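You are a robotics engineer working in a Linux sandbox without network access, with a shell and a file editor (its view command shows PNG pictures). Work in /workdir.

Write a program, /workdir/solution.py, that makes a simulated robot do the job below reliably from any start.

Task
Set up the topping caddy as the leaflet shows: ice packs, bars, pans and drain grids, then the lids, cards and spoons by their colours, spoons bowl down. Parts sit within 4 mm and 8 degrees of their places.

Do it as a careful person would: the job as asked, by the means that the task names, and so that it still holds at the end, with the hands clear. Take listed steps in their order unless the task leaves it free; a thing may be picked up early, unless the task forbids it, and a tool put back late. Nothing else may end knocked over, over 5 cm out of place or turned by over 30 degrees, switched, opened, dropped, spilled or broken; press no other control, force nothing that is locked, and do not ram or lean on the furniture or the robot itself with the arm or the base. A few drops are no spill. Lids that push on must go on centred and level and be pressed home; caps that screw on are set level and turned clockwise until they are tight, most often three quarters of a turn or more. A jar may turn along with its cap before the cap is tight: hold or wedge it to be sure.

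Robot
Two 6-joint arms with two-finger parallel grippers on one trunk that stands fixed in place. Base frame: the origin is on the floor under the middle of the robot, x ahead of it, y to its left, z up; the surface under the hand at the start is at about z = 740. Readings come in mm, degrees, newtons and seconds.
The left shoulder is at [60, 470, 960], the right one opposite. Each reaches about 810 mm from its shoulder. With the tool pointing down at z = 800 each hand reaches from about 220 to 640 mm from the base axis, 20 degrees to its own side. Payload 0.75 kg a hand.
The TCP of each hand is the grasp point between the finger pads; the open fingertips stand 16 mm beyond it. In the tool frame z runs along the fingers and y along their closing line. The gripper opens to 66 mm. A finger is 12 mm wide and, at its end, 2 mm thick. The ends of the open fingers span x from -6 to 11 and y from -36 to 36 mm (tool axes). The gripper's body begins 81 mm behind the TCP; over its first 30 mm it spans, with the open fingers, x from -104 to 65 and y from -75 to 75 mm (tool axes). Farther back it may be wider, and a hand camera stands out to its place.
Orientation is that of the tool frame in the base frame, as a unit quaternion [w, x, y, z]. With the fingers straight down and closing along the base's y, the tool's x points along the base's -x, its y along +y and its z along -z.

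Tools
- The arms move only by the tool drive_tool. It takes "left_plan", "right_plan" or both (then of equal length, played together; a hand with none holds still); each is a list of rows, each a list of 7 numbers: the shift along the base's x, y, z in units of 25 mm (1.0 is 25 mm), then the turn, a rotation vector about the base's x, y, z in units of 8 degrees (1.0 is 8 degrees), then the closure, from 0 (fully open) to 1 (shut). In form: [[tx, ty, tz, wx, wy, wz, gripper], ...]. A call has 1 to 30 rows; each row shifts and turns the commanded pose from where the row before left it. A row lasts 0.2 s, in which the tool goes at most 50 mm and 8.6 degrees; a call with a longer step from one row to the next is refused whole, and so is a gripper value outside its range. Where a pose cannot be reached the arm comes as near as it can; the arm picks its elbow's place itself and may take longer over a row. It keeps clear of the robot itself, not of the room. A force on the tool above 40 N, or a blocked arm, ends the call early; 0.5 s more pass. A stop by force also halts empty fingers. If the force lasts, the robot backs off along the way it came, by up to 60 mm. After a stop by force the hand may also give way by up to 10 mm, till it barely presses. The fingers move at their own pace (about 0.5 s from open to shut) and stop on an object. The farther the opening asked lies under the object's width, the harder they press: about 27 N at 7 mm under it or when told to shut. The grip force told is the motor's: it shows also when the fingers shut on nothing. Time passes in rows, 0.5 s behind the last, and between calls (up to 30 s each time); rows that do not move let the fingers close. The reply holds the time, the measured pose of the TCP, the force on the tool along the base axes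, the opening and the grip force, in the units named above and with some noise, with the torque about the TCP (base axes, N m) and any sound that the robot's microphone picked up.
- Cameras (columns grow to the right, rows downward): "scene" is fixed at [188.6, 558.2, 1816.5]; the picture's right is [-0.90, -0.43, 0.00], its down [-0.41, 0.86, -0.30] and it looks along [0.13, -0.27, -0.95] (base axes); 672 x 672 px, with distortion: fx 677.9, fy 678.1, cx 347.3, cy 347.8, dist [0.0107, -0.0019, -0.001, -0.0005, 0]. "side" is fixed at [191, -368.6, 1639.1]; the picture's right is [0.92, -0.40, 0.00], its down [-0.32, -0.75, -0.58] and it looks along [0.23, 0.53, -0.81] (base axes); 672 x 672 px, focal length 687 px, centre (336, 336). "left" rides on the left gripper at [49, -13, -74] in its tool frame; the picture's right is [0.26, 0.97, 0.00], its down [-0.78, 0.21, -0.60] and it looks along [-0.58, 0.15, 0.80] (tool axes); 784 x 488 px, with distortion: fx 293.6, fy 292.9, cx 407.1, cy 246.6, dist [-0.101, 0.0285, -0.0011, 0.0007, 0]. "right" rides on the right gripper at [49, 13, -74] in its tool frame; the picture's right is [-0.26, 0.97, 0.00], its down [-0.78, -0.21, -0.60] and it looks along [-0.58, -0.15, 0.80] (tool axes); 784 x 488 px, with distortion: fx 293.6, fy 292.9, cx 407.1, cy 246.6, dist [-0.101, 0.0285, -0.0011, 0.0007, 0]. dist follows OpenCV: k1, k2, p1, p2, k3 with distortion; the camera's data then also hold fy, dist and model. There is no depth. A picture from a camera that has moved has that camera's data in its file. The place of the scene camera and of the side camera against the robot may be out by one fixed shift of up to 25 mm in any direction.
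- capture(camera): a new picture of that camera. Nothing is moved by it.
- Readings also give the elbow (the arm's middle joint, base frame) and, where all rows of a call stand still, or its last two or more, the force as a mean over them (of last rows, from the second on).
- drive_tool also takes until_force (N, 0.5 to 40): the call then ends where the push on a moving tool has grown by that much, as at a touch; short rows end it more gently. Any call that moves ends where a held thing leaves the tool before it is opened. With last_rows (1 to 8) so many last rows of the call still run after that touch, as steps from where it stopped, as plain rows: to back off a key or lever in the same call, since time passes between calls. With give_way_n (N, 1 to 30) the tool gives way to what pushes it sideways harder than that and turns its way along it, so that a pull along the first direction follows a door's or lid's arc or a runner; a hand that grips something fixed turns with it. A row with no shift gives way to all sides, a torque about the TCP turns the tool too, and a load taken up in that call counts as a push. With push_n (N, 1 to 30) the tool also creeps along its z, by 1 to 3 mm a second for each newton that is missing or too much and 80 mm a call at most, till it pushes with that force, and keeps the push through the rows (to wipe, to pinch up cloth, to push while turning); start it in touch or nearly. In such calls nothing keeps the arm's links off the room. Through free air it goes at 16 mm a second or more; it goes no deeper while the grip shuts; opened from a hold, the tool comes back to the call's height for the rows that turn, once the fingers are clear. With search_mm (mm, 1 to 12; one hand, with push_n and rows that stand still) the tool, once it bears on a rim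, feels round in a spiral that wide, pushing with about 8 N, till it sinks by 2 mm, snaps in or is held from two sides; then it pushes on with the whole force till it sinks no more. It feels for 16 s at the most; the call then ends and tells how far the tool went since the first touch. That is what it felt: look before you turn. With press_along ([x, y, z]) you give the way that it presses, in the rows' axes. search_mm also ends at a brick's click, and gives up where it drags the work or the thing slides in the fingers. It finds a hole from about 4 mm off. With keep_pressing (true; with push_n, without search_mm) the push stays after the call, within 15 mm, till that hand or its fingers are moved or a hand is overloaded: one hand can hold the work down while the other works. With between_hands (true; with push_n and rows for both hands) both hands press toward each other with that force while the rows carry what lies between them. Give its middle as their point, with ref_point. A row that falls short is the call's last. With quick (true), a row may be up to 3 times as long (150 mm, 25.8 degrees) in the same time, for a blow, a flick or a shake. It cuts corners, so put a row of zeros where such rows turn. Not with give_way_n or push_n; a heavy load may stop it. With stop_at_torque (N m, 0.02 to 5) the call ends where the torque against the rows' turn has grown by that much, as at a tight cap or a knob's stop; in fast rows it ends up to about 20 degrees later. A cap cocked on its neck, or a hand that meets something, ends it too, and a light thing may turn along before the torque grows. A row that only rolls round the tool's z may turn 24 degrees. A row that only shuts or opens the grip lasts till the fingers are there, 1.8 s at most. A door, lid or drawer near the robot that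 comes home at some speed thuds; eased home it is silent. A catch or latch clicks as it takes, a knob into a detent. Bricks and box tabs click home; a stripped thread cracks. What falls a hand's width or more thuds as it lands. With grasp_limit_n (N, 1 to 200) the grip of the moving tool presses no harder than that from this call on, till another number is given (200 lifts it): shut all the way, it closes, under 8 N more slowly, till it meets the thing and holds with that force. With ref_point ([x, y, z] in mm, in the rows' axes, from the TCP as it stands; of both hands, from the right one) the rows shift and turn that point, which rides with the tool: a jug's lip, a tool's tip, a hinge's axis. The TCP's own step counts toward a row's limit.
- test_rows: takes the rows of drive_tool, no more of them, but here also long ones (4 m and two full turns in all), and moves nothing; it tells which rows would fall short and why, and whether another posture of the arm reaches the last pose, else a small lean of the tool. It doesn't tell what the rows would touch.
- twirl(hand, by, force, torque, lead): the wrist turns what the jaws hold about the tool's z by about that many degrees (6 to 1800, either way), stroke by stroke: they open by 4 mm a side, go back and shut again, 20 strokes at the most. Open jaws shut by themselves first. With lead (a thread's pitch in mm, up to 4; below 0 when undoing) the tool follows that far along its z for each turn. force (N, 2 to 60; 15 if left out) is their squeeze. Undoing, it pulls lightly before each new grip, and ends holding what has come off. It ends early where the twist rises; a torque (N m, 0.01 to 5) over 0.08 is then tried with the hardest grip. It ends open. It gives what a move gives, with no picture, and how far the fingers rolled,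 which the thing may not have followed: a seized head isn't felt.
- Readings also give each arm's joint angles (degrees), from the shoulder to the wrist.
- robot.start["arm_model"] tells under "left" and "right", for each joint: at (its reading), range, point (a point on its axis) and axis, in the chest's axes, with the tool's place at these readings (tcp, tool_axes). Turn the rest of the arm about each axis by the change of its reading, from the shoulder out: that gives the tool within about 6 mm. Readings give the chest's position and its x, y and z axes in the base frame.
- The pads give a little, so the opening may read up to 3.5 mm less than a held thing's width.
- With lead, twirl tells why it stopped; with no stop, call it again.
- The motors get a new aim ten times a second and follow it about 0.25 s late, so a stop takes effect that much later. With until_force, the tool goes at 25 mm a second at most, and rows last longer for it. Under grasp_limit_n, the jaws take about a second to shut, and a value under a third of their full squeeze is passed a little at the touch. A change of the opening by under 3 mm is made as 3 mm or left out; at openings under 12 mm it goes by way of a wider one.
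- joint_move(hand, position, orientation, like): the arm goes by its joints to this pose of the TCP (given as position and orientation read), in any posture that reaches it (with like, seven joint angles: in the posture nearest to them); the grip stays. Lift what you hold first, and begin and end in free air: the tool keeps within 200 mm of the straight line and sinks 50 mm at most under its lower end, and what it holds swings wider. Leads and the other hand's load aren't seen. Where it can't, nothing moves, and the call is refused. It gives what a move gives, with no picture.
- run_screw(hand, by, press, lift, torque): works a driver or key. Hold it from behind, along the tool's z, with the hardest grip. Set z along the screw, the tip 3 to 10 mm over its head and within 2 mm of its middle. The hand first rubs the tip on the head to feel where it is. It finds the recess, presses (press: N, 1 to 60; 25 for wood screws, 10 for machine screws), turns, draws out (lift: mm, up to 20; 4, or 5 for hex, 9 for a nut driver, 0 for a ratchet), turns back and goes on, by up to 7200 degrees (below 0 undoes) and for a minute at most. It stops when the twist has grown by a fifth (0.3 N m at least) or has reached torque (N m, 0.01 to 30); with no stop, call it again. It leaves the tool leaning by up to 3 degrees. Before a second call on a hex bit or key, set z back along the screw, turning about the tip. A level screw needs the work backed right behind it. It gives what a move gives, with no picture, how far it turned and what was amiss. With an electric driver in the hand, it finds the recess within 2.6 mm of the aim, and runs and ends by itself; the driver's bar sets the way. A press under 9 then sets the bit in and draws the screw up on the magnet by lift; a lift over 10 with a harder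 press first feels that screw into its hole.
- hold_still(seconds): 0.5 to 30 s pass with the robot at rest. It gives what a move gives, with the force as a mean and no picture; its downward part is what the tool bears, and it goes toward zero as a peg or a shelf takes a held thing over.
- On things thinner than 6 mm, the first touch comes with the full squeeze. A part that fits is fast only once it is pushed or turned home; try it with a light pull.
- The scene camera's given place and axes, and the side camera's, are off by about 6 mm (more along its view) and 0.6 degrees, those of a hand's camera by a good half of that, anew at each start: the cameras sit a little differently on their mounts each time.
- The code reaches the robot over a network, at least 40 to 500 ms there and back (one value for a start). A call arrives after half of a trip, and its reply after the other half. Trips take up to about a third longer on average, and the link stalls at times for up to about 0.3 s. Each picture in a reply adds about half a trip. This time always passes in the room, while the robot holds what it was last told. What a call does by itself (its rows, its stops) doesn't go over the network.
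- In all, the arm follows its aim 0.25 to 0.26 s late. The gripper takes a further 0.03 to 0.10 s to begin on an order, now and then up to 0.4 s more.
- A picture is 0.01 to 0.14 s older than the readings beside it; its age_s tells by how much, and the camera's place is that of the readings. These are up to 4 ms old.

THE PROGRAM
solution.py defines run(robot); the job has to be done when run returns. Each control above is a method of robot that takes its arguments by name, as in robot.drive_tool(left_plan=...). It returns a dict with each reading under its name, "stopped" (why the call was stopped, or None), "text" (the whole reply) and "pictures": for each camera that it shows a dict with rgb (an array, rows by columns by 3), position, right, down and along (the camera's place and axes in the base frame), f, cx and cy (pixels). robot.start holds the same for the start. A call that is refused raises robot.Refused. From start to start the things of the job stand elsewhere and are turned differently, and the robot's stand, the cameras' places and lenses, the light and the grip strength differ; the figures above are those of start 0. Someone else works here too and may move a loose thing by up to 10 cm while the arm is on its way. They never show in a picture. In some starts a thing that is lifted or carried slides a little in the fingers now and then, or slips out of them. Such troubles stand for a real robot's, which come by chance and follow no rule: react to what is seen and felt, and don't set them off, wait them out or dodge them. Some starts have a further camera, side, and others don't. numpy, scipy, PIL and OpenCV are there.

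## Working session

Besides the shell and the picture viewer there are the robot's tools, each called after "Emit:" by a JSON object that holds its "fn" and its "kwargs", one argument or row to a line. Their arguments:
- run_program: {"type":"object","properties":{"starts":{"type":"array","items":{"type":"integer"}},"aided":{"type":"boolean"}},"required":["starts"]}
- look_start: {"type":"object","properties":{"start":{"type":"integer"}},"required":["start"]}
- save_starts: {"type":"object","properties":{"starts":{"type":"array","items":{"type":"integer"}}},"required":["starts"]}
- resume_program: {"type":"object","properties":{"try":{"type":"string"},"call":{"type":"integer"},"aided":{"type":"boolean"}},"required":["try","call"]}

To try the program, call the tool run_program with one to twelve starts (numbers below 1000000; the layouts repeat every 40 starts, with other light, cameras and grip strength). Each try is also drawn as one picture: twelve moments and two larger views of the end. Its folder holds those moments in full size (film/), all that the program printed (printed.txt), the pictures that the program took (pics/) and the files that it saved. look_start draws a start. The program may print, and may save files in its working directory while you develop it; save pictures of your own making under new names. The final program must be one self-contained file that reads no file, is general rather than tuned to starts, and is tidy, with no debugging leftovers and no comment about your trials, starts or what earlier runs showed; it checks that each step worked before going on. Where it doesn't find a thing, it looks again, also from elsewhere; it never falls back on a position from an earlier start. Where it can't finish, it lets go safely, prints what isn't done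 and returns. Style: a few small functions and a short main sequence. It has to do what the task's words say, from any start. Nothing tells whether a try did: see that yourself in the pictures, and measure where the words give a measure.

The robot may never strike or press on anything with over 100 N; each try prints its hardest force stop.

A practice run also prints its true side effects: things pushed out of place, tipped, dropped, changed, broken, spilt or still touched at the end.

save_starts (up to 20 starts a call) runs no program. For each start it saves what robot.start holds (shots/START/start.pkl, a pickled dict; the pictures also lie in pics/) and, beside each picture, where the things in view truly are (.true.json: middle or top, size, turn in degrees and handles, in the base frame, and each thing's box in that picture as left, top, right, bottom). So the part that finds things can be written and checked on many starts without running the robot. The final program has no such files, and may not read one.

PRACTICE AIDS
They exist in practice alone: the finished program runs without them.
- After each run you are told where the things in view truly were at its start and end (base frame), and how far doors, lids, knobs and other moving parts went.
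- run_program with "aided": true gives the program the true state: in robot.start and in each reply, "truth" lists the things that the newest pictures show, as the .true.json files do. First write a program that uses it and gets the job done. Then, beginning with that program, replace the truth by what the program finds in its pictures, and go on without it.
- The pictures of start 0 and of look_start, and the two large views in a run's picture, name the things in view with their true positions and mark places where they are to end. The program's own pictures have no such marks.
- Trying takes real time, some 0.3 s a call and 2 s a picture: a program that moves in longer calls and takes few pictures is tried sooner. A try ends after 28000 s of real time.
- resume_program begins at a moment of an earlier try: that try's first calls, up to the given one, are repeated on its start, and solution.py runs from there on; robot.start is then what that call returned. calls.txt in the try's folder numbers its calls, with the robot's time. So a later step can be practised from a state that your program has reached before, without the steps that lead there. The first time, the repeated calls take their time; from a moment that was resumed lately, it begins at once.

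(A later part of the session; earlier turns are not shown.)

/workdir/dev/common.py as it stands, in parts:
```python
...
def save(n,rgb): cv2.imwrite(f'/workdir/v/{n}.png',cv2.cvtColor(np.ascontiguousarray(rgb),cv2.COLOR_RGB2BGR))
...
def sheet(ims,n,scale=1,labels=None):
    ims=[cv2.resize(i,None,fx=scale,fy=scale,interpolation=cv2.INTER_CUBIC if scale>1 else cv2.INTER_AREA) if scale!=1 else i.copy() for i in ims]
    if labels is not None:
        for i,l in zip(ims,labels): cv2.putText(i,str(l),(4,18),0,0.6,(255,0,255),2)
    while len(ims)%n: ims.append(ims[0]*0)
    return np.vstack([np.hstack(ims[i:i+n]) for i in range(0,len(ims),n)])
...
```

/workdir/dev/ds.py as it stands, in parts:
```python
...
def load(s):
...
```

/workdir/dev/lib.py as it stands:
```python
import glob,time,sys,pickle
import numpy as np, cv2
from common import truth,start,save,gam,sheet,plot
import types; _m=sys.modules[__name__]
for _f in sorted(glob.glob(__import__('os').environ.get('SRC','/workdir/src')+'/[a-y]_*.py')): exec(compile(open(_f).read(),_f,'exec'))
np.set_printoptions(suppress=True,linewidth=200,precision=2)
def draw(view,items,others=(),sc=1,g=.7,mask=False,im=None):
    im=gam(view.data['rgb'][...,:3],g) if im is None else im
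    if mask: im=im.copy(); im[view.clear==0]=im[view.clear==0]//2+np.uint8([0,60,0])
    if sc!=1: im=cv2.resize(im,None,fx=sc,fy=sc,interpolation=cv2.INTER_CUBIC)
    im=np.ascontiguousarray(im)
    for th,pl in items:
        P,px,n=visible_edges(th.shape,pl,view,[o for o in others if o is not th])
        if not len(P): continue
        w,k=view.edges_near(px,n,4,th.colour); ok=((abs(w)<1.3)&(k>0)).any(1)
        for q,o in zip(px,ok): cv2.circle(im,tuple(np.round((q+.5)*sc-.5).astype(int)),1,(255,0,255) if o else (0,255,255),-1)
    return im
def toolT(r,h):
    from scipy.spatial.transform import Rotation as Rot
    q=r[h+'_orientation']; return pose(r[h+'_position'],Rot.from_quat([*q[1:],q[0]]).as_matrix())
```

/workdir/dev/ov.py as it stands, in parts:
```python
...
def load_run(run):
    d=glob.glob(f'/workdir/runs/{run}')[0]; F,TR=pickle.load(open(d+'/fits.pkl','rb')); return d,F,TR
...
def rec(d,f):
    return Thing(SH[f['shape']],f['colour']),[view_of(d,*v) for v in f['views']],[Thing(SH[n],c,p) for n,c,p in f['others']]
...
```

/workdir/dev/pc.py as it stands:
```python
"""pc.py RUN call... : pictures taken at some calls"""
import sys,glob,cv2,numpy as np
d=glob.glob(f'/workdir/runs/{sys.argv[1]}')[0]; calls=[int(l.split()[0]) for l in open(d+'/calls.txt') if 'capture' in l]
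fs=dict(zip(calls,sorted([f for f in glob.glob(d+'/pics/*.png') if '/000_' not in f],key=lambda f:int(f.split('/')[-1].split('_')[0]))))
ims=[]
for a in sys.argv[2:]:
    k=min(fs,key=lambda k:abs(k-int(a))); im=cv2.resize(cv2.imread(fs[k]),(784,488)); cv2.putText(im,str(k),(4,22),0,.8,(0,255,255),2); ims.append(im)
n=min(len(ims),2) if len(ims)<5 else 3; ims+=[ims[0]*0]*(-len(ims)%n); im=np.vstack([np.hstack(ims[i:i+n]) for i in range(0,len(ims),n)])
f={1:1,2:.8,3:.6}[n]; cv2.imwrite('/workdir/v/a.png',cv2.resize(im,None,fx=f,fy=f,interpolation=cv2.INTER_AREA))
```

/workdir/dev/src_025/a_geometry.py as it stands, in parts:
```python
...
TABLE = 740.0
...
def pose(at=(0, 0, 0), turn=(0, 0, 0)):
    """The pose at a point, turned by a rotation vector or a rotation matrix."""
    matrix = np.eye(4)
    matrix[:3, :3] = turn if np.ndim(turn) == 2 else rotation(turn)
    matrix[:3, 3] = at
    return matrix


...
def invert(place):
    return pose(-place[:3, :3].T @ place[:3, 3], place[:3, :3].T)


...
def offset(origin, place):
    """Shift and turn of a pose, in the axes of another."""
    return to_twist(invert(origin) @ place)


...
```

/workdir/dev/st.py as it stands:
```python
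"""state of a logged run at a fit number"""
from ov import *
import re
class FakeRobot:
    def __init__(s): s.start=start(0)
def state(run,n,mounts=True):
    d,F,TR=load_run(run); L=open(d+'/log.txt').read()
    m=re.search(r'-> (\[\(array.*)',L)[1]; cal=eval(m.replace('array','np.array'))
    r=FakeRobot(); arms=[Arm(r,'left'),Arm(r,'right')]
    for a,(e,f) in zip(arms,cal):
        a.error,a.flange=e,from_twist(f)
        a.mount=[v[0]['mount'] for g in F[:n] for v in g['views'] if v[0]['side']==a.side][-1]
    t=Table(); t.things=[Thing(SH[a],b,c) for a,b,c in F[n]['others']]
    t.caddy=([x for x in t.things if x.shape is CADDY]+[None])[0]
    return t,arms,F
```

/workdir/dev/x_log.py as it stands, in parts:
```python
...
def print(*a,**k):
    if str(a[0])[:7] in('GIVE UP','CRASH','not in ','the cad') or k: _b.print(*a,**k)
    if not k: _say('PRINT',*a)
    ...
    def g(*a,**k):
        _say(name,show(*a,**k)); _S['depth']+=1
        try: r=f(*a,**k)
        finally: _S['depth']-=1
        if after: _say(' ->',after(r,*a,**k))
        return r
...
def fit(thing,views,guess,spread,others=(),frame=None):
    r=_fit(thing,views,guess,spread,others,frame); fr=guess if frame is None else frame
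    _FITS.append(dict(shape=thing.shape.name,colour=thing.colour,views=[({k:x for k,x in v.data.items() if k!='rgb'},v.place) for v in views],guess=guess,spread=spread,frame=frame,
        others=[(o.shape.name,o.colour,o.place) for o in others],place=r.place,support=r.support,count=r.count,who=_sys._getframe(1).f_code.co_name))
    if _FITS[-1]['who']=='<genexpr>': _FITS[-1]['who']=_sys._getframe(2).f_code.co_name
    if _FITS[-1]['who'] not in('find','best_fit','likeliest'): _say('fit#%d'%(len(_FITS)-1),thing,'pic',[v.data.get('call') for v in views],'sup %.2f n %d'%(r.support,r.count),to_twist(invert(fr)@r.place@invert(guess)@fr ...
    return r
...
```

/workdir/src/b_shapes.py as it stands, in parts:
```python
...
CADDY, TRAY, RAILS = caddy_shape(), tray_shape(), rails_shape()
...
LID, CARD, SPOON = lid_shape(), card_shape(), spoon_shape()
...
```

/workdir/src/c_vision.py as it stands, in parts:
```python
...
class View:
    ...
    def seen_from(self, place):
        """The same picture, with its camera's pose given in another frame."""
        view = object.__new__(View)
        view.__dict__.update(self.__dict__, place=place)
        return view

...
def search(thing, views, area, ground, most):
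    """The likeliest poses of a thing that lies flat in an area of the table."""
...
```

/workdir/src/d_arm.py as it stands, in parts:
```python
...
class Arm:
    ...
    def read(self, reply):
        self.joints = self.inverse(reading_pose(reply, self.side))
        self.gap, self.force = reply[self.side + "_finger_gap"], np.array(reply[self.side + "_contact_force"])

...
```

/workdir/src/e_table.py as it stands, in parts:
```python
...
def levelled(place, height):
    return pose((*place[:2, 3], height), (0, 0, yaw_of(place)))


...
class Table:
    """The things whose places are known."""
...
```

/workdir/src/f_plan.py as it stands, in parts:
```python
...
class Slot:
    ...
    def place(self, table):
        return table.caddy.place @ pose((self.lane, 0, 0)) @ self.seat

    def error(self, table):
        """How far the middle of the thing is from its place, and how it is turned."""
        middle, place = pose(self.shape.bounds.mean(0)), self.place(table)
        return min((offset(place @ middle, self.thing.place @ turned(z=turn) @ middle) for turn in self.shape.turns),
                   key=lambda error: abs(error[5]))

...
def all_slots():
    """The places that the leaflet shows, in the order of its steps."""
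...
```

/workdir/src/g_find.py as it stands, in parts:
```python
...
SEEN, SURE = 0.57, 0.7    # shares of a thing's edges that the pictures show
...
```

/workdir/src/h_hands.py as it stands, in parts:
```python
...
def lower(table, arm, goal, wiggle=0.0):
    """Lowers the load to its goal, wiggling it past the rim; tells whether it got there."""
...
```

```bash
cd /workdir; cat > dev/se.py <<'E'
"""se.py kind RUN... : SEEN against truth"""
import sys,re,glob,numpy as np
np.set_printoptions(suppress=True,precision=1,linewidth=200)
num=lambda s:np.array([float(x) for x in re.findall(r'-?\d+\.?\d*(?:e-?\d+)?',s)])
for run in sys.argv[2:]:
  for d in sorted(glob.glob(f'/workdir/runs/{run}*')):
    L=open(d+'/log.txt').read().splitlines()
    for i,l in enumerate(L):
        m=re.search(r'c(\d+) +SEEN (.*?) \[(.*?)\] true \(array\(\[(.*?)\]\), .yaw., (.*), .tilt., (\d+)',l)
        if m and sys.argv[1] in m[2]:
            s,t=num(m[3]),num(m[4])
            if abs(t[0])>40: continue
            if 'spoon' in m[2]: s=np.r_[s[0],-s[2]+1,s[1],s[3:]]
            sup=[re.search(r'sup (\S+) n (\d+)',x).groups() for x in L[i-3:i] if 'sup ' in x]
            bad='does not sit' in ''.join(L[i+1:i+5])
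            print(d[-11:],m[1],m[2][:3],s,'true',t,m[6],sup[0] if sup else '','BAD'*bad)
E
python dev/se.py spoon 027 | cut -c1-150
```

```text
27_start115 906 yel [ 0.   1.3  1.4 -0.1  0.5 -1.8] true [ 0.2  0.3 -0.5] 1 ('0.77', '120') 
27_start115 953 gre [  1.3  -2.4   0.4   1.9 -10.2  -2.5] true [ 1.9 -2.2  0.5] 3 ('0.36', '112') 
27_start115 1067 yel [-1.  -0.9 -1.3 -5.5 -2.3 -3.6] true [ 0.3  1.3 -0.5] 2 ('0.59', '69') BAD
27_start115 1089 yel [-0.2  1.   0.4 -1.1  1.6 -0.4] true [ 0.2  0.3 -0.5] 1 ('0.74', '120') 
27_start115 1094 gre [ 2.4  0.9 -0.6 -1.  -3.4 -3.5] true [ 2.4  0.7 -0.5] 2 ('0.65', '173') 
27_start115 1168 yel [-1.   2.  -1.4 -2.7  2.  -1.8] true [ 0.3  1.3 -0.5] 2 ('0.59', '75') 
27_start115 1171 gre [ 3.5  2.2  0.8 -2.5 -3.4 -3.1] true [ 3.6  1.5 -0.5] 3 ('0.87', '77') BAD
27_start115 1193 gre [ 0.5  1.4  0.8  0.6 -0.1 -1.2] true [ 0.5  1.1 -0.5] 1 ('0.81', '121') 
27_start115 1273 yel [ 0.3  1.5 -1.9 -4.8  1.1 -2. ] true [ 0.5  2.3 -0.5] 3 ('0.81', '79') BAD
27_start115 1276 gre [ 1.   2.3  0.6 -0.7 -1.  -1.6] true [ 0.5  1.1 -0.5] 2 ('0.80', '98') 
027_start84 720 yel [ 1.1  1.4  0.1 -0.9  0.3  0.2] true [-0.5  0.6 -0.5] 1 ('0.85', '112') 
027_start84 784 gre [-2.2  0.9 -0.8  0.8  0.7  0.5] true [-2.   0.1  0.5] 1 ('0.71', '249') 
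027_start84 854 yel [ 1.   3.4 -0.8 -2.8  0.3  0.7] true [-0.3  1.6 -0.5] 3 ('0.69', '42') 
027_start84 858 gre [-1.8  0.6  0.1  0.3  0.7  0.5] true [-2.1  4.2 -0.5] 7 ('0.78', '96') 
027_start87 775 yel [ 0.2  1.1  1.1  0.5  0.2 -0.4] true [ 0.5  0.6 -0.5] 0 ('0.71', '136') 
027_start87 827 gre [ 0.3  0.1  0.3 -0.2  1.   0.3] true [ 0.6  0.9 -0.5] 0 ('0.69', '266') 
027_start87 915 yel [ 1.   1.3  1.4  0.3 -0.3  0. ] true [ 0.5  0.6 -0.5] 0 ('0.78', '58') 
027_start87 918 gre [ -0.    2.8  -4.  -10.4  -7.5   3.4] true [ 0.6  0.9 -0.5] 0 ('0.60', '93') BAD
027_start89 754 yel [0.7 1.3 0.8 0.3 1.  0.9] true [-0.2  0.8 -0.5] 0 ('0.83', '115') 
027_start89 806 gre [-7.6  4.3 -1.  -6.3 -0.8 12.5] true [-8.3  4.5 -2.5] 14 ('0.06', '236') BAD
027_start89 831 gre [ 1.4  2.  -0.1 -2.1 -0.2  1.5] true [ 0.4  2.3 -0.5] 2 ('0.76', '97') 
027_start89 902 yel [ 1.4  5.5 -1.5 -6.2  0.9  1.4] true [-0.5  4.  -0.5] 7 ('0.09', '104') BAD
027_start89 924 yel [ 0.8  1.7  1.2 -0.   1.4  0.4] true [-0.2  0.8 -0.5] 1 ('0.82', '116') 
027_start89 927 gre [-0.4  4.9 -0.6 -5.2  1.8  0.1] true [-0.1  4.5 -0.5] 6 ('0.83', '111') BAD
027_start89 951 yel [ 0.9  1.6  0.9 -0.2  1.3  1. ] true [-0.2  0.8 -0.5] 1 ('0.81', '37') 
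027_start89 955 gre [ 0.5  4.7  0.2 -5.1  1.9  1.4] true [-0.1  4.5 -0.5] 6 ('0.75', '87') 
027_start95 707 yel [ 7.9  4.1 -0.1 -6.9 -0.7 -9.8] true [ 8.5  4.5 -1.5] 12 ('0.28', '238') BAD
027_start95 729 yel [ 0.8  1.9  0.9  1.   0.7 -2.1] true [ 2.3  1.  -0.5] 1 ('0.83', '116') 
027_start95 777 gre [ 0.8  0.3 -0.2  0.4  0.4 -0.3] true [ 0.8 -0.4  0.5] 1 ('0.74', '104') 
027_start95 846 yel [ 1.8 11.6 -3.5 -1.5  0.1 -2. ] true [ 3.1  4.5 -1.5] 7 ('0.47', '51') 
027_start95 849 gre [-0.7  4.  -0.6 -7.   7.5 -2.2] true [ 1.2  4.1 -1.5] 7 ('0.18', '128') BAD
027_start95 871 gre [ 0.5  0.9 -0.1  2.   0.4 -2.7] true [ 3.  -0.6  0.5] 1 ('0.81', '124') 
027_start95 922 yel [ 2.2  5.1  0.3 -6.1  4.1 -2.3] true [ 3.1  4.5 -1.5] 7 ('0.33', '95') BAD
027_start95 944 yel [ 1.8  0.7  0.2  0.   0.1 -0.4] true [ 1.4  0.7 -0.5] 1 ('0.76', '113') 
027_start95 947 gre [ 1.3  1.8  0.7 -0.7  1.7 -3. ] true [ 3.2  1.6 -0.5] 1 ('0.74', '111') 
027_start95 971 yel [ 0.9  1.   0.1  0.3 -0.7 -0.7] true [ 1.4  0.7 -0.5] 1 ('0.89', '70') 
027_start95 974 gre [ 3.2  2.1 -0.1 -0.2  1.5 -0.9] true [ 3.2  1.6 -0.5] 1 ('0.75', '103') 
027_start99 790 yel [ 1.2  1.  -0.2  0.2  0.2  0.4] true [ 0.3  1.3 -0.5] 0 ('0.73', '100') 
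027_start99 838 gre [-3.   3.8 -0.9 -7.3 -2.5  0.3] true [-2.   4.6 -0.5] 7 ('0.25', '99') BAD
027_start99 860 gre [-1.1  2.3 -0.3 -1.2 -0.8  1.4] true [-0.5  1.3 -0.5] 2 ('0.78', '107') 
027_start99 954 yel [ 1.8  1.1 -0.3 -1.  -0.2  1.2] true [ 0.3  1.3 -0.5] 1 ('0.74', '65') 
027_start99 959 gre [-7.   5.1 -1.9 -7.1  4.1 11.5] true [-7.1  4.4 -2.5] 13 ('0.28', '159') BAD
027_start99 982 gre [ 0.1  0.6  0.1 -0.6 -0.1  1.5] true [ 0.5  1.1 -0.5] 1 ('0.80', '118') 
027_start99 1037 yel [ 0.6  2.2 -0.5 -1.5  0.2 -0. ] true [ 0.5  2.3 -0.5] 2 ('0.63', '193') 
027_start99 1040 gre [-0.7  0.4 -0.8 -0.3 -8.2  1.1] true [-0.5  1.3 -0.5] 1 ('0.70', '132') 
027_start99 1064 yel [ 8.1 -0.9  3.6 -3.4 -1.5  1.6] true [ 0.5  2.3 -0.5] 2 ('0.73', '85') BAD
027_start99 1071 gre [-1.2  1.4 -0.4  0.  -6.9  0.3] true [-0.5  1.3 -0.5] 1 ('0.79', '110') 
```

```bash
cd /workdir; awk '/ c91[3-9] | c92[0-6] /' runs/027_start87/log.txt | cut -c1-170 | sed -E 's/ +/ /g' | head -50; cd dev; python pc.py 027_start87 916 918 920 922 924 926
```

```text
1066 2034 c913 fit#731 caddy pic [913] sup 0.78 n 353 [-0.1 0. -0.8 -0. 0.1 0. ]
1068 2039 c914 L follow [592. 217.8 889. ] d 266 miss [ 0.4 2.3 -0.2] [-0. 0.1 0.1] q [ -20 39 67 -18 57 -105] gap 65.8 F [0 0 1]
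1068 2039 c915 fit#732 caddy pic [915] sup 0.94 n 103 [ 0.7 -0. -0.4 -0. -0. 0.2]
1068 2039 c915 fit#733 yellow spoon pic [913, 915] sup 0.78 n 58 [ 0.7 0.2 -0.2 -0.2 -0.5 0.4]
1069 2039 c915 fit#734 yellow spoon pic [913, 915] sup 0.77 n 57 [ 0.8 0.3 -0.2 -0.2 -2. 0.4]
1069 2039 c915 fit#735 yellow spoon pic [913, 915] sup 0.74 n 57 [ 0.5 2.2 0. -0.1 -0.6 0.6]
1069 2039 c915 SEEN yellow spoon [ 1. 1.4 -0.3 0.3 -0.3 0. ] true (array([ 0.5, 0.6, -0.5]), 'yaw', 0.0, 'tilt', 0)
1069 2039 c915 DONE yellow spoon [ 1. 1.4 -0.3 0.3 -0.3 0. ] true (array([ 0.5, 0.6, -0.5]), 'yaw', 0.0, 'tilt', 0)
1069 2039 c915 FILL green spoon 0.0
1069 2039 c915 inspect 
1069 2039 c916 fit#736 caddy pic [916] sup 0.93 n 103 [ 0.1 -0. -0.4 -0. -0. 0.1]
1071 2045 c917 L follow [561.6 113.8 885. ] d 110 miss [ 0.4 -1.8 0.1] [ 0.1 0.3 -0.2] q [-42 40 69 28 45 -83] gap 65.8 F [ 1 -1 2]
1072 2045 c918 fit#737 caddy pic [918] sup 0.83 n 23 [-0.6 -0.4 -0.1 0. 0. 0. ]
1072 2045 c918 fit#738 green spoon pic [916, 918] sup 0.60 n 93 [-0.3 -0.7 -1.5 -1. -0.5 0.3]
1072 2045 c918 fit#739 green spoon pic [916, 918] sup 0.90 n 87 [ -0.3 -4.3 -2.7 -10.3 -8.5 3. ]
1073 2045 c918 fit#740 green spoon pic [916, 918] sup 0.67 n 86 [-0.3 -4.2 -1.9 -2.3 -0.9 0.5]
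1073 2045 c918 SEEN green spoon [ -0. -4. -1.8 -10.4 -7.5 3.4] true (array([ 0.6, 0.9, -0.5]), 'yaw', 1.0, 'tilt', 0)
1073 2045 c918 PRINT the green spoon does not sit right
1073 2045 c918 plan 
1073 2045 c918 -> ('PLAN', 'seat', 'left', np.float64(3.7), array([611.1, 107.4, 814.2, 70.1, -70.7, -68.9]), 'hold', array([ 0. , 56.5, 9.2, 94.2, -94.2, 49. ])
1073 2045 c918 take 
1075 2051 c919 L follow [606.9 158.5 875.5] d 65 miss [-1.2 3.6 -0.2] [ 0.2 -0.4 0.1] q [ -20 55 45 -33 70 -119] gap 65.8 F [1 0 2]
1077 2058 c921 L follow [590.9 117.2 916.2] d 61 miss [-0.2 0.8 -6.2] [ 0.3 0.5 -0.1] q [-37 47 48 12 61 -34] gap 65.8 F [ 3 -2 1]
1078 2058 c922 fit#741 green spoon pic [920, 922] sup 0.48 n 127 [ 1.6 0.1 0.1 0.9 0.1 -3.1]
1078 2058 c922 fit#742 green spoon pic [920, 922] sup 0.57 n 119 [ 1.1 -4. -0.1 1.6 3.5 -3.3]
1078 2058 c922 fit#743 green spoon pic [920, 922] sup 0.57 n 119 [ 1.4 -4.1 0. 1.3 0.3 -3.1]
1079 2062 c923 L follow [575. 106.3 886.5] d 30 miss [ 0.5 -2. 3.3] [-0. 0.1 -0.1] q [-41 51 45 21 66 -74] gap 65.8 F [-4 4 0]
1080 2062 c924 fit#744 green spoon pic [920, 922, 924] sup 0.39 n 178 [-0.1 -0.8 0.5 1.8 -0.2 0.9]
1080 2062 c924 fit#745 green spoon pic [920, 922, 924] sup 0.64 n 168 [ 2.2 1. 4.6 9.1 -19.7 -5.3]
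1080 2062 c924 fit#746 green spoon pic [920, 922, 924] sup 0.41 n 165 [-0.2 -5.4 0.3 2.1 -0.3 0.6]
1082 2069 c925 L follow [605.9 176.1 856.7] d 84 miss [ 0.2 -0.7 1.3] [ 0.3 -0.1 -0.2] q [ -14 55 56 -56 66 -118] gap 65.8 F [1 0 2]
1082 2069 c926 fit#747 green spoon pic [920, 922, 924, 926] sup 0.33 n 243 [-0.4 -1.5 0.2 0.3 -0.3 1.6]
1082 2069 c926 fit#748 green spoon pic [920, 922, 924, 926] sup 0.56 n 245 [ 2.1 0.7 4.3 9. -14.8 -4.6]
1082 2069 c926 fit#749 green spoon pic [920, 922, 924, 926] sup 0.35 n 245 [ 1.2 -4.7 0.1 0.4 -0. -3.2]
1082 2069 c926 PRINT the green spoon is not where it was
1082 2069 c926 seek 
```

View /workdir/v/a.png

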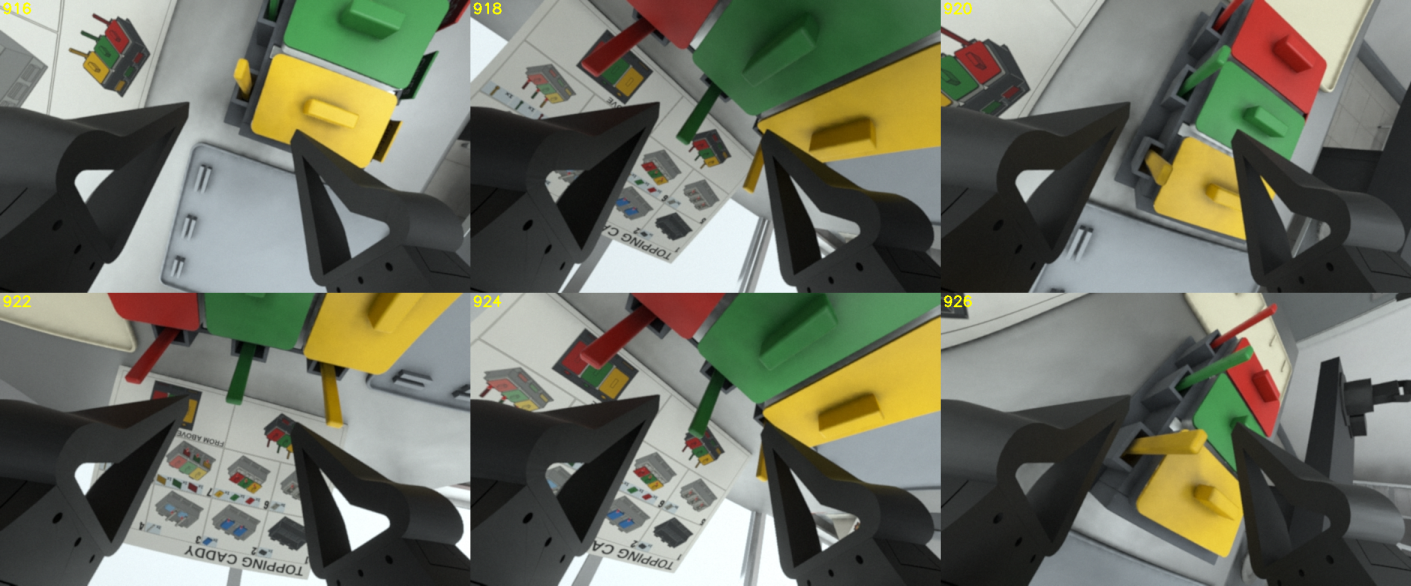

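```bash
cd /workdir; sed -n 1,290p src/c_vision*
```

```text
# ---------------------------------------------------------------- pictures

CHANNELS = {"red": [0], "green": [1], "blue": [2], "yellow": [0, 1]}
RANDOM = np.random.default_rng(0)
BLOOM = 0.3    # by how many mm a thing may look larger or smaller than it is


def camera_pose(data):
    return pose(data["position"], squared_up([data["right"], data["down"], data["along"]]))


def tint(rgb, colour):
    """How strongly each pixel has a colour, whatever its brightness."""
    high = rgb[..., CHANNELS[colour]].min(-1)
    low = np.delete(rgb, CHANNELS[colour], -1).max(-1)
    if colour == "red":    # a dull yellow is not a red
        low = low + np.maximum(rgb[..., 1] - rgb[..., 2], 0) / 2
    return (high - low) / (high + low + 20) - (0.1 if colour == "yellow" else 0)


def slopes(image):
    return [cv2.Sobel(image, -1, *order, scale=1 / 8) for order in ((1, 0), (0, 1))]


def edge_tensor(rgb):
    """Products xx, xy and yy of the brightness slopes, relative to the local brightness."""
    light = cv2.GaussianBlur(rgb, (0, 0), 4) + 30
    x, y = (slope / light for slope in slopes(cv2.GaussianBlur(rgb, (0, 0), 0.8)))
    return np.dstack([(x * x).mean(2), (x * y).mean(2), (y * y).mean(2)])


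def sample(image, pixels, how=cv2.INTER_LINEAR):
    return cv2.remap(image, pixels.astype(np.float32), None, how, borderMode=cv2.BORDER_REPLICATE)


def look_up(image, pixels):
    spot = np.clip(np.rint(pixels), 0, np.array(image.shape[::-1]) - 1).astype(int)
    return image[spot[..., 1], spot[..., 0]]


class View:
    """A picture, the pose of its camera and the pixels that the fingers leave clear."""

    def __init__(self, data, place, fingers=(), joints=None):
        self.data, self.place, self.joints = data, place, joints
        self.rgb = np.ascontiguousarray(data["rgb"][..., :3])
        self.clear = np.zeros(self.rgb.shape[:2], np.uint8)
        self.clear[3:-3, 3:-3] = 1
        self.known = np.zeros_like(self.clear)    # edges to be passed over: a bit for each of eight directions
        self.layers = {}
        if len(fingers):
            self.clear &= ~self.covered(fingers)

    def seen_from(self, place):
        """The same picture, with its camera's pose given in another frame."""
        view = object.__new__(View)
        view.__dict__.update(self.__dict__, place=place)
        return view

    def covered(self, pieces):
        """The pixels behind convex pieces that are given in the camera's axes."""
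        mask = np.zeros_like(self.clear)
        for piece in pieces:
            pairs = np.array(list(itertools.combinations(piece, 2)))
            share = np.linspace(0, 1, 12)[:, None, None]
            points = (pairs[:, 0] * share + pairs[:, 1] * (1 - share)).reshape(-1, 3)
            points = points[points[:, 2] > 3]
            hull = cv2.convexHull((points[:, :2] / points[:, 2:]).astype(np.float32))[:, 0]
            rim = np.vstack([np.linspace(a, b, 20) for a, b in zip(hull, np.roll(hull, -1, 0))])
            cv2.fillPoly(mask, [self.project(np.c_[rim, np.ones(len(rim))]).astype(np.int32)], 1)
        return cv2.dilate(mask, np.ones((9, 9), np.uint8))

    def project(self, points):
        """Pixels of points that are given in the camera's axes."""
        depth = np.maximum(points[..., 2], 1e-3)
        x, y = points[..., 0] / depth, points[..., 1] / depth
        k1, k2, p1, p2, k3 = self.data.get("dist", np.zeros(5))
        r = np.minimum(x * x + y * y, 3.5)
        scale = 1 + r * (k1 + r * (k2 + r * k3))
        u = x * scale + 2 * p1 * x * y + p2 * (r + 2 * x * x)
        v = y * scale + 2 * p2 * x * y + p1 * (r + 2 * y * y)
        u, v = self.data["f"] * u, self.data.get("fy", self.data["f"]) * v
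        return np.clip(np.stack([u + self.data["cx"], v + self.data["cy"]], -1), -9000, 9000)

    def pixels(self, points):
        return self.project(carry(invert(self.place), points))

    def shows(self, pixels):
        return look_up(self.clear, pixels) > 0

    def is_new(self, pixels, normals):
        sectors = np.floor(np.arctan2(normals[..., 1], normals[..., 0]) * 8 / np.pi).astype(int) % 8
        return self.shows(pixels) & (look_up(self.known, pixels) >> sectors & 1 == 0)

    def without(self, pixels, normals):
        """The same picture, less some edges."""
        rest, along = self.seen_from(self.place), normals[:, ::-1] * (6, -6)
        strokes = np.int32(np.stack([pixels - along, pixels + along], 1).round())
        for sector, angle in enumerate(np.arange(0.5, 8) * np.pi / 8):
            runs_so = abs(normals @ (np.cos(angle), np.sin(angle))) > 0.9
            rest.known = rest.known | cv2.polylines(np.zeros_like(self.clear), strokes[runs_so], False, 1 << sector, 4)
        return rest

    def layer(self, colour):
        """The slopes of a colour, or without one the edge tensor, and their noise level."""
        if colour not in self.layers:
            self.layers.clear()
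            if colour:
                layer = np.dstack(slopes(cv2.GaussianBlur(tint(np.float32(self.rgb), colour), (0, 0), 0.9)))
                self.layers[colour] = layer, 0.015
            else:
                layer = edge_tensor(np.float32(self.rgb))
                noise = np.sqrt(np.median((layer[..., 0] + layer[..., 2])[self.clear > 0]))
                self.layers[colour] = layer, 1.6 * noise + 0.002
        return self.layers[colour]

    def edges_near(self, pixels, normals, reach, colour):
        """Where edges cross the normals through some pixels: their distances and weights."""
        layer, noise = self.layer(colour)
        steps = np.arange(-reach - 1, reach + 1.1, 1.0 if reach > 8 else 0.5)
        x, y = normals[:, :1], normals[:, 1:]
        track = pixels[:, None] + steps[:, None] * normals[:, None]
        aside = 1.5 * np.hstack([-y, x])[:, None]
        values = sum(sample(layer, track + k * aside, cv2.INTER_CUBIC) for k in (-1, 0, 1)) / 3
        if colour:
            across = -(values[..., 0] * x + values[..., 1] * y)
            whole = np.hypot(values[..., 0], values[..., 1])
        else:
            across = values[..., 0] * x * x + 2 * values[..., 1] * x * y + values[..., 2] * y * y
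            across, whole = np.sqrt(abs(across)), np.sqrt(abs(values[..., 0] + values[..., 2]))
        before, here, after = across[:, :-2], across[:, 1:-1], across[:, 2:]
        peak = (here > before) & (here >= after) & (here > noise) & (here > 0.9 * whole[:, 1:-1])
        weight = peak * self.is_new(track[:, 1:-1], normals[:, None]) * here / (abs(here) + 2 * noise)
        nudge = 0.5 * (before - after) / np.minimum(before - 2 * here + after, -1e-9)
        where = steps[1:-1] + np.clip(nudge, -0.5, 0.5) * (steps[1] - steps[0])
        best = np.argsort(-weight, 1)[:, :2 + int(reach // 5)]
        return np.take_along_axis(where, best, 1), np.take_along_axis(weight, best, 1)


# ---------------------------------------------------------------- fitting a shape to pictures

def hidden(points, eye, blocks, margin):
    """Whether boxes, grown by a margin, stand between points and the eye."""
    rays = (eye - points)[:, None] + 1e-9
    a = (blocks[:, 0] - margin - points[:, None]) / rays
    b = (blocks[:, 1] + margin - points[:, None]) / rays
    enter, leave = np.minimum(a, b).max(2), np.maximum(a, b).min(2)
    return ((enter < leave) & (leave > 1e-3) & (enter < 1)).any(1)


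def outline(hulls, in_camera):
    """Samples of the outline of convex pieces, running clockwise in the picture."""
    def flat(points):
        points = carry(in_camera, points)
        return points[:, :2] / np.maximum(points[:, 2:], 1)

    rims = [hull[cv2.convexHull(flat(hull).astype(np.float32), returnPoints=False)[:, 0]]
            for hull in hulls]
    samples = []
    for rim in rims:
        ends = np.roll(rim, -1, 0)
        run = np.r_[0, np.cumsum(np.linalg.norm(flat(ends) - flat(rim), axis=1))]
        spots = np.linspace(0, run[-1], int(np.clip(run[-1] * 80, 40, 160)), endpoint=False)
        side = np.searchsorted(run, spots, "right") - 1
        share = (spots - run[side]) / (run[side + 1] - run[side])
        edge = np.hstack([rim[side] + share[:, None] * (ends - rim)[side], unit(ends - rim)[side]])
        for other in (flat(other) for other in rims if other is not rim):
            along, to = np.roll(other, -1, 0) - other, flat(edge[:, :3])[:, None] - other
            edge = edge[(along[:, 0] * to[..., 1] < along[:, 1] * to[..., 0]).any(1)]
        samples.append(edge)
    return np.vstack(samples)


def facing_edges(shape, in_camera):
    """The samples of a shape's edges that a camera sees."""
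    if shape.hulls:
        return outline(shape.hulls, in_camera)
    return shape.edges[~hidden(shape.edges[:, :3], invert(in_camera)[:3, 3], shape.blocks, -0.4)]


def visible_edges(shape, place, view, others):
    """The points of a shape's edges that a view should show, with their pixels and normals."""
    eye, edges = view.place[:3, 3], facing_edges(shape, invert(view.place) @ place)
    points = carry(place, edges[:, :3])
    pixels = view.pixels(points)
    along = view.pixels(carry(place, edges[:, :3] + 0.1 * edges[:, 3:])) - pixels
    keep = view.shows(pixels) & (carry(invert(view.place), points)[:, 2] > 20)
    keep &= np.linalg.norm(along, axis=1) > (0 if shape.hulls else 0.03)
    for other in others:
        back = invert(other.place)
        local, local_eye = carry(back, points), carry(back, eye)
        near = np.flatnonzero(keep & hidden(local, local_eye, other.shape.bounds[None], 1))
        keep[near] = ~hidden(local[near], local_eye, other.shape.blocks, 0.5)
    along = unit(along[keep])
    return points[keep], pixels[keep], np.c_[along[:, 1], -along[:, 0]]


def edge_gains(view, points, pixels, normals, frame, body):
    """How far edge points move along their normals as a body shifts, turns in a frame, or swells."""
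    pull = np.stack([((view.pixels(points + 0.05 * axis) - pixels) * normals).sum(1) / 0.05 for axis in np.eye(3)], 1)
    bounds, local = body.shape.bounds, carry(invert(body.place), points)
    swell = (pull @ body.place[:3, :3]) * (2 * local - bounds.sum(0)) / (bounds[1] - bounds[0])
    pull = pull @ frame[:3, :3]
    return np.c_[pull, np.radians(np.cross(carry(invert(frame), points), pull)), swell.sum(1)]


@dataclass
class Fit:
    place: np.ndarray
    support: float = 0.0            # the share of the expected edges that the pictures show
    count: int = 0                  # how many edge points were expected
    certainty: np.ndarray = None    # the pose's information matrix, from the pictures alone

    @property
    def evidence(self):
        return self.count * (self.support - 0.45)


def snap(twists, gains, where, weight, spread, blurs):
    """Draws each of many pose guesses onto the edges near it; gives the best and its certainty."""
    pairs = (gains[:, :, None] * gains[:, None]).reshape(len(gains), -1)
    for blur in blurs:
        miss = where - (twists @ gains.T)[..., None]
        near = weight / (1 + (miss / blur) ** 2) ** 2
        total = near.sum(2) + 1e-9
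        trust = total / (total + 0.3) / (2 * max(blur, 1) ** 2)
        goal = (near * where).sum(2) / total
        certainty = (trust @ pairs).reshape(-1, len(spread), len(spread))
        twists = np.linalg.solve(certainty + np.diag(spread ** -2), ((trust * goal) @ gains)[..., None])[..., 0]
    best = np.argmax(near.max(2).sum(1) - 0.01 * len(gains) * ((twists / spread) ** 2).sum(1))
    return twists[best], certainty[best]


def fit(thing, views, guess, spread, others=(), frame=None):
    """Fits a thing to views. Its guessed pose may be off by spread, along and about a frame."""
    frame = guess if frame is None else frame
    spread, twist = np.r_[spread, BLOOM], np.zeros(7)
    result = Fit(guess)
    for share, tries in ((1.0, 120), (0.35, 40), (0.05, 1), (0.0, 1)):
        seen = [(view, *visible_edges(thing.shape, result.place, view, others)) for view in views]
        seen = [entry for entry in seen if len(entry[1])]
        if sum(len(entry[1]) for entry in seen) < 12:
            return Fit(guess)
        gains = np.vstack([edge_gains(*entry, frame, Thing(thing.shape, place=result.place)) for entry in seen])
        blur = share * np.percentile(np.linalg.norm(gains * spread, axis=1), 80)
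        reach = np.clip(np.ceil(2.5 * blur), 4, 45)
        where, weight = map(np.vstack, zip(*(view.edges_near(pixels, normals, reach, thing.colour)
                                             for view, _, pixels, normals in seen)))
        where += (gains[:, :6] @ twist[:6])[:, None]
        some = slice(None, None, 1 + len(gains) // 300 if tries > 1 else 1)
        twists = twist + share * spread * RANDOM.normal(size=(tries, 7)) * (np.arange(tries) > 0)[:, None]
        blurs = np.geomspace(np.clip(blur / 2, 1.2, 6), 1, 7)
        twist, certainty = snap(twists, gains[some], where[some], weight[some], spread, blurs)
        found = ((abs(where - (gains @ twist)[:, None]) < 1.3) & (weight > 0)).any(1)
        place = from_twist(to_twist(frame @ from_twist(twist[:6]) @ invert(frame) @ guess))
        result = Fit(place, found.mean(), len(found), certainty[:6, :6])
    return result


# ---------------------------------------------------------------- searching the table

CELL = 2


def level_grid(area, height, step):
    (x0, x1), (y0, y1) = area
    x, y = np.meshgrid(np.arange(x0, x1, step), np.arange(y0, y1, step))
    return np.dstack([x, y, np.full(x.shape, height)])


def level_pixels(view, area, height, step):
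    """The pixels of a level grid of points, and how steeply the view shows each."""
    points = level_grid(np.array(area) + (0, 8 * step), height, 8 * step)
    coarse = np.dstack([view.pixels(points), unit(view.place[:3, 3] - points)[..., 2]])
    fine = cv2.warpAffine(np.float32(coarse), 8 * np.eye(2, 3), [int(side // step) for side in np.ptp(area, 1)])
    return fine[..., :2], fine[..., 2] * sample(view.clear, fine[..., :2], cv2.INTER_NEAREST)


def top_view(views, area, height, colour):
    """What the views show on a level plane: a colour's share, or edges as doubled directions."""
    total = count = 0
    for view in views:
        pixels, steepness = level_pixels(view, area, height, CELL if colour else CELL / 2)
        rgb, weight = sample(np.float32(view.rgb), pixels), steepness[..., None] ** 4
        if colour:
            value = np.clip(tint(rgb, colour) / 0.1 - 0.8, 0, 1)[..., None]
        else:
            xx, xy, yy = cv2.split(edge_tensor(rgb))
```

```bash
cd /workdir/dev; cat ov.py | head -40; cat > /tmp/s1.py <<'E'
import sys; sys.path.insert(0,'/workdir/dev')
from st import *
run='027_start87'
d,F,TR=load_run(run)
print([k for k in globals() if 'view' in k.lower()])
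E
timeout 100 python /tmp/s1.py
```

```text
"""ov.py RUN fit#... : overlays of logged fits"""
from lib import *
import json
SH={s.name:s for s in(CADDY,TRAY,RAILS,ICE,BAR,PAN,GRID,LID,CARD,SPOON,HOLDER)}
def load_run(run):
    d=glob.glob(f'/workdir/runs/{run}')[0]; F,TR=pickle.load(open(d+'/fits.pkl','rb')); return d,F,TR
def view_of(d,data,place):
    data=dict(data); data['rgb']=cv2.imread(sorted([f for f in glob.glob(d+'/pics/*.png') if '/000_' not in f],key=lambda f:int(f.split('/')[-1].split('_')[0]))[data['n']-1])[...,::-1]
    return View(data,place,[carry(invert(data['mount']),f) for p in FINGER_PIECES for f in both_fingers(p,data['gap'])])
def rec(d,f):
    return Thing(SH[f['shape']],f['colour']),[view_of(d,*v) for v in f['views']],[Thing(SH[n],c,p) for n,c,p in f['others']]
if __name__=='__main__':
    d,F,TR=load_run(sys.argv[1]); ims=[]
    for a in sys.argv[2:]:
        grp=[F[int(i)] for i in a.split('+')]; im=None
        for f in grp:
            th,vs,ot=rec(d,f); im=draw(vs[0],[(th,f['place'])],ot,im=im)
            tr=TR.get(f['views'][0][0]['call']) or []
            print(a,th,'sup %.2f'%f['support'],to_twist(f['place']@pose(th.shape.bounds.mean(0))),[(t['centre'],t['yaw'],t['tilt']) for t in tr if f['shape'].split()[-1] in t['name']])
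        cv2.putText(im,a,(4,18),0,.6,(255,255,0),2); ims.append(im)
    save('a',sheet(ims,min(2,len(ims))) if len(ims)<5 else sheet(ims,3,.7))
['View', 'top_view', 'viewpoints', 'CADDY_VIEWS', 'best_views', 'best_viewpoint', 'review', 'view_of']
```

```bash
cd /workdir/dev; cat > /tmp/s1.py <<'E'
import sys; sys.path.insert(0,'/workdir/dev')
from st import *
run='027_start87'
d,F,TR=load_run(run)
th,vs,ot=rec(d,F[747]); _,v0,_=rec(d,F[738]); vs=v0+vs
cad=[o for o in ot if o.shape is CADDY][0]
sl=[s for s in all_slots() if s.shape is SPOON][1]
t=Table(); t.caddy=cad
nom=sl.place(t); sl.thing=th
def err(p): th.place=p; return sl.error(t).round(1)
foot=nom@pose((0,-45,4.5))
reg=[]
for v in vs:
    c=fit(cad,[v],levelled(cad.place,TABLE),(2.5,2.5,1,.3,.3,1),[o for o in ot if o is not cad])
    r=v.seen_from(cad.place@invert(c.place)@v.place); reg.append(r)
    f=fit(th,[v],nom,(1,.6,1.5,5,8,8),ot,foot); g=fit(th,[r],nom,(1,.6,1.5,5,8,8),ot,foot)
    print(v.data['call'],'caddy %.2f %d'%(c.support,c.count),offset(cad.place,c.place).round(1),'| %.2f %d'%(f.support,f.count),err(f.place),'| %.2f'%g.support,err(g.place))
for idx in ([0,1],[2,3],[2,3,4,5]):
  for V in (vs,reg):
    f=fit(th,[V[i] for i in idx],nom,(1,.6,1.5,5,8,8),ot,foot); print(idx,'%.2f %d'%(f.support,f.count),err(f.place))
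ims=[draw(v,[(th,nom),(cad,cad.place)],ot) for v in vs[1:5]]
save('a',sheet(ims,2))
E
timeout 100 python /tmp/s1.py
```

```text
916 caddy 0.93 103 [ 0.  0.  0. -0. -0.  0.] | 0.79 29 [-1.6 -0.  -0.7 -0.8 -1.   2.1] | 0.79 [-1.6 -0.  -0.7 -0.8 -1.   2.1]
918 caddy 0.78 27 [-0.6 -0.4  0.3  0.   0.1 -0. ] | 0.97 63 [-0.  -0.4 -1.8 -1.6 -2.2  0.6] | 0.89 [ 0.5 -0.4 -1.7 -1.4  1.1  0.3]
920 caddy 0.81 316 [-0.1 -0.3 -0.1  0.2  0.1 -0. ] | 0.69 64 [ 0.8  0.  -0.2  1.   5.6 -0.9] | 0.68 [ 0.8  0.  -0.7  0.8  5.6 -0.7]
922 caddy 0.91 53 [-0.6 -0.7  0.5  0.   0.  -0.2] | 0.88 64 [ 0.8 -0.2 -0.6 -0.7 -4.5  0.1] | 0.82 [ 0.9 -0.3 -0.7 -0.8 -4.5  0. ]
924 caddy 0.89 46 [-0.6 -0.8  0.3  0.   0.1  0. ] | 0.86 65 [ -0.2  -0.2  -1.4  -0.9 -11.2   0.9] | 0.83 [  0.4  -0.2  -1.7  -0.9 -11.3   0.7]
926 caddy 0.79 296 [ 0.3 -0.5 -0.   0.1  0.2 -0. ] | 0.81 78 [ 1.2 -0.1 -0.   0.7  4.2 -1.6] | 0.82 [ 0.9 -0.1 -0.5  0.4  4.3 -1.1]
[0, 1] 0.91 89 [ 0.2 -0.4 -1.2 -1.9 -7.   0.6]
[0, 1] 0.87 90 [ 0.6 -0.4 -1.2 -1.6 -7.5  0.5]
[2, 3] 0.65 127 [ 1.2  0.3 -0.2  0.7  4.8 -0.2]
[2, 3] 0.62 127 [ 1.3  0.2 -0.5  0.6  6.1 -0.2]
[2, 3, 4, 5] 0.64 268 [ 1.1  0.3 -0.2  0.6  3.8 -0.2]
[2, 3, 4, 5] 0.64 269 [ 0.5  0.7 -0.7  0.4 10.  -0.5]
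```

View /workdir/v/a.png

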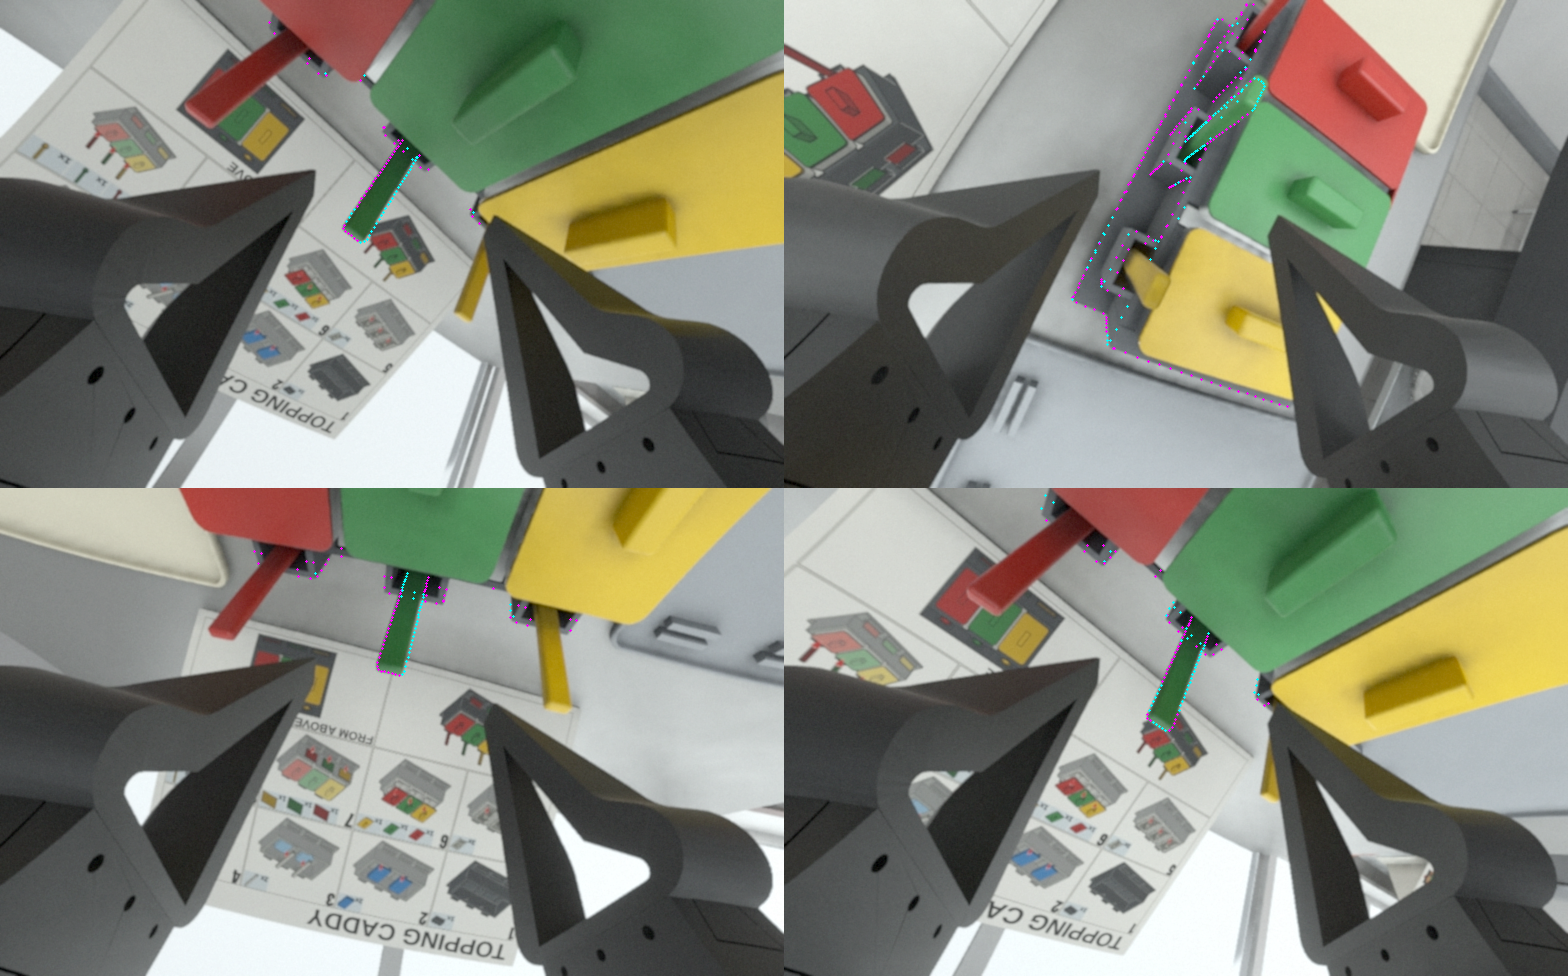

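```bash
cd /workdir/dev; cat > sp.py <<'E'
"""sp.py RUN... : when standing spoons change"""
import sys,glob,pickle,re,numpy as np
for run in sys.argv[1:]:
  for d in sorted(glob.glob(f'/workdir/runs/{run}*')):
    F,TR=pickle.load(open(d+'/fits.pkl','rb')); L=open(d+'/log.txt').read().splitlines()
    ev=[(int(re.search(r' c(\d+) ',l)[1]),re.sub(r'^.*? c\d+ +','',l)[:22].strip()) for l in L if re.search(r' c\d+ +(FILL|seat|straighten|take|let_go|inspect|hand_over|lower|close_on|seek)',l)]
    for col in ('yellow','green'):
        last=None
        for c in sorted(TR):
            t=[t for t in TR[c] or [] if t['name']==col+' topping spoon']
            if not t or not 809<t[0]['centre'][2]<817: continue
            t=t[0]
            if last and t['tilt']>=last[1]['tilt']+3:
                print(d[-12:],col,last[0],'->',c,last[1]['tilt'],'->',t['tilt'],np.subtract(t['centre'],last[1]['centre']),[e[1] for e in ev if e[1][:4]=='FILL' and e[0]<c][-1:],[e[1] for e in ev if last[0]<=e[0]<c])
            last=c,t
E
timeout 200 python sp.py 026 027 | cut -c1-220
```

```text
/026_start43 yellow 720 -> 722 1 -> 7 [0. 3. 0.] ['FILL green spoon 0.0'] []
/026_start43 green 768 -> 770 1 -> 7 [-1.  3.  0.] ['FILL red spoon 76.0'] []
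/026_start49 yellow 785 -> 787 4 -> 7 [-1.  2.  0.] ['FILL green spoon 0.0'] []
/026_start49 yellow 863 -> 878 9 -> 13 [-1.  3. -2.] ['FILL yellow spoon -76.'] ['close_on', 'let_go']
/026_start49 green 729 -> 731 0 -> 7 [-1.  3.  0.] ['FILL red spoon 76.0'] []
/026_start59 yellow 721 -> 745 6 -> 14 [-1.  8. -2.] ['FILL yellow spoon -76.'] ['close_on', 'seat', 'lower', 'let_go', 'inspect']
/026_start67 yellow 791 -> 795 0 -> 3 [0. 2. 0.] ['FILL yellow spoon -76.'] ['let_go', 'inspect']
/026_start67 green 919 -> 930 4 -> 12 [-6.  0. -1.] ['FILL red spoon 76.0'] ['lower']
/027_start84 green 814 -> 816 1 -> 7 [-1.  4. -1.] ['FILL red spoon 76.0'] []
/027_start87 green 946 -> 948 0 -> 12 [ 2.  9. -1.] ['FILL green spoon 0.0'] []
/027_start89 yellow 783 -> 785 0 -> 7 [-1.  3.  0.] ['FILL green spoon 0.0'] []
/027_start89 green 796 -> 800 2 -> 14 [-10.   4.  -2.] ['FILL green spoon 0.0'] ['let_go', 'inspect']
/027_start89 green 860 -> 862 2 -> 6 [-1.  2.  0.] ['FILL red spoon 76.0'] []
/027_start95 yellow 697 -> 701 1 -> 12 [ 9.  1. -1.] ['FILL yellow spoon -76.'] ['let_go', 'inspect']
/027_start95 yellow 758 -> 760 1 -> 7 [ 2.  3. -1.] ['FILL green spoon 0.0'] []
/027_start95 green 806 -> 808 1 -> 7 [ 2.  4. -2.] ['FILL red spoon 76.0'] []
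/027_start99 green 832 -> 836 1 -> 7 [-5. -2.  0.] ['FILL green spoon 0.0'] ['let_go', 'inspect']
/027_start99 green 919 -> 925 2 -> 13 [-2. -6. -2.] ['FILL red spoon 76.0'] ['lower']
```

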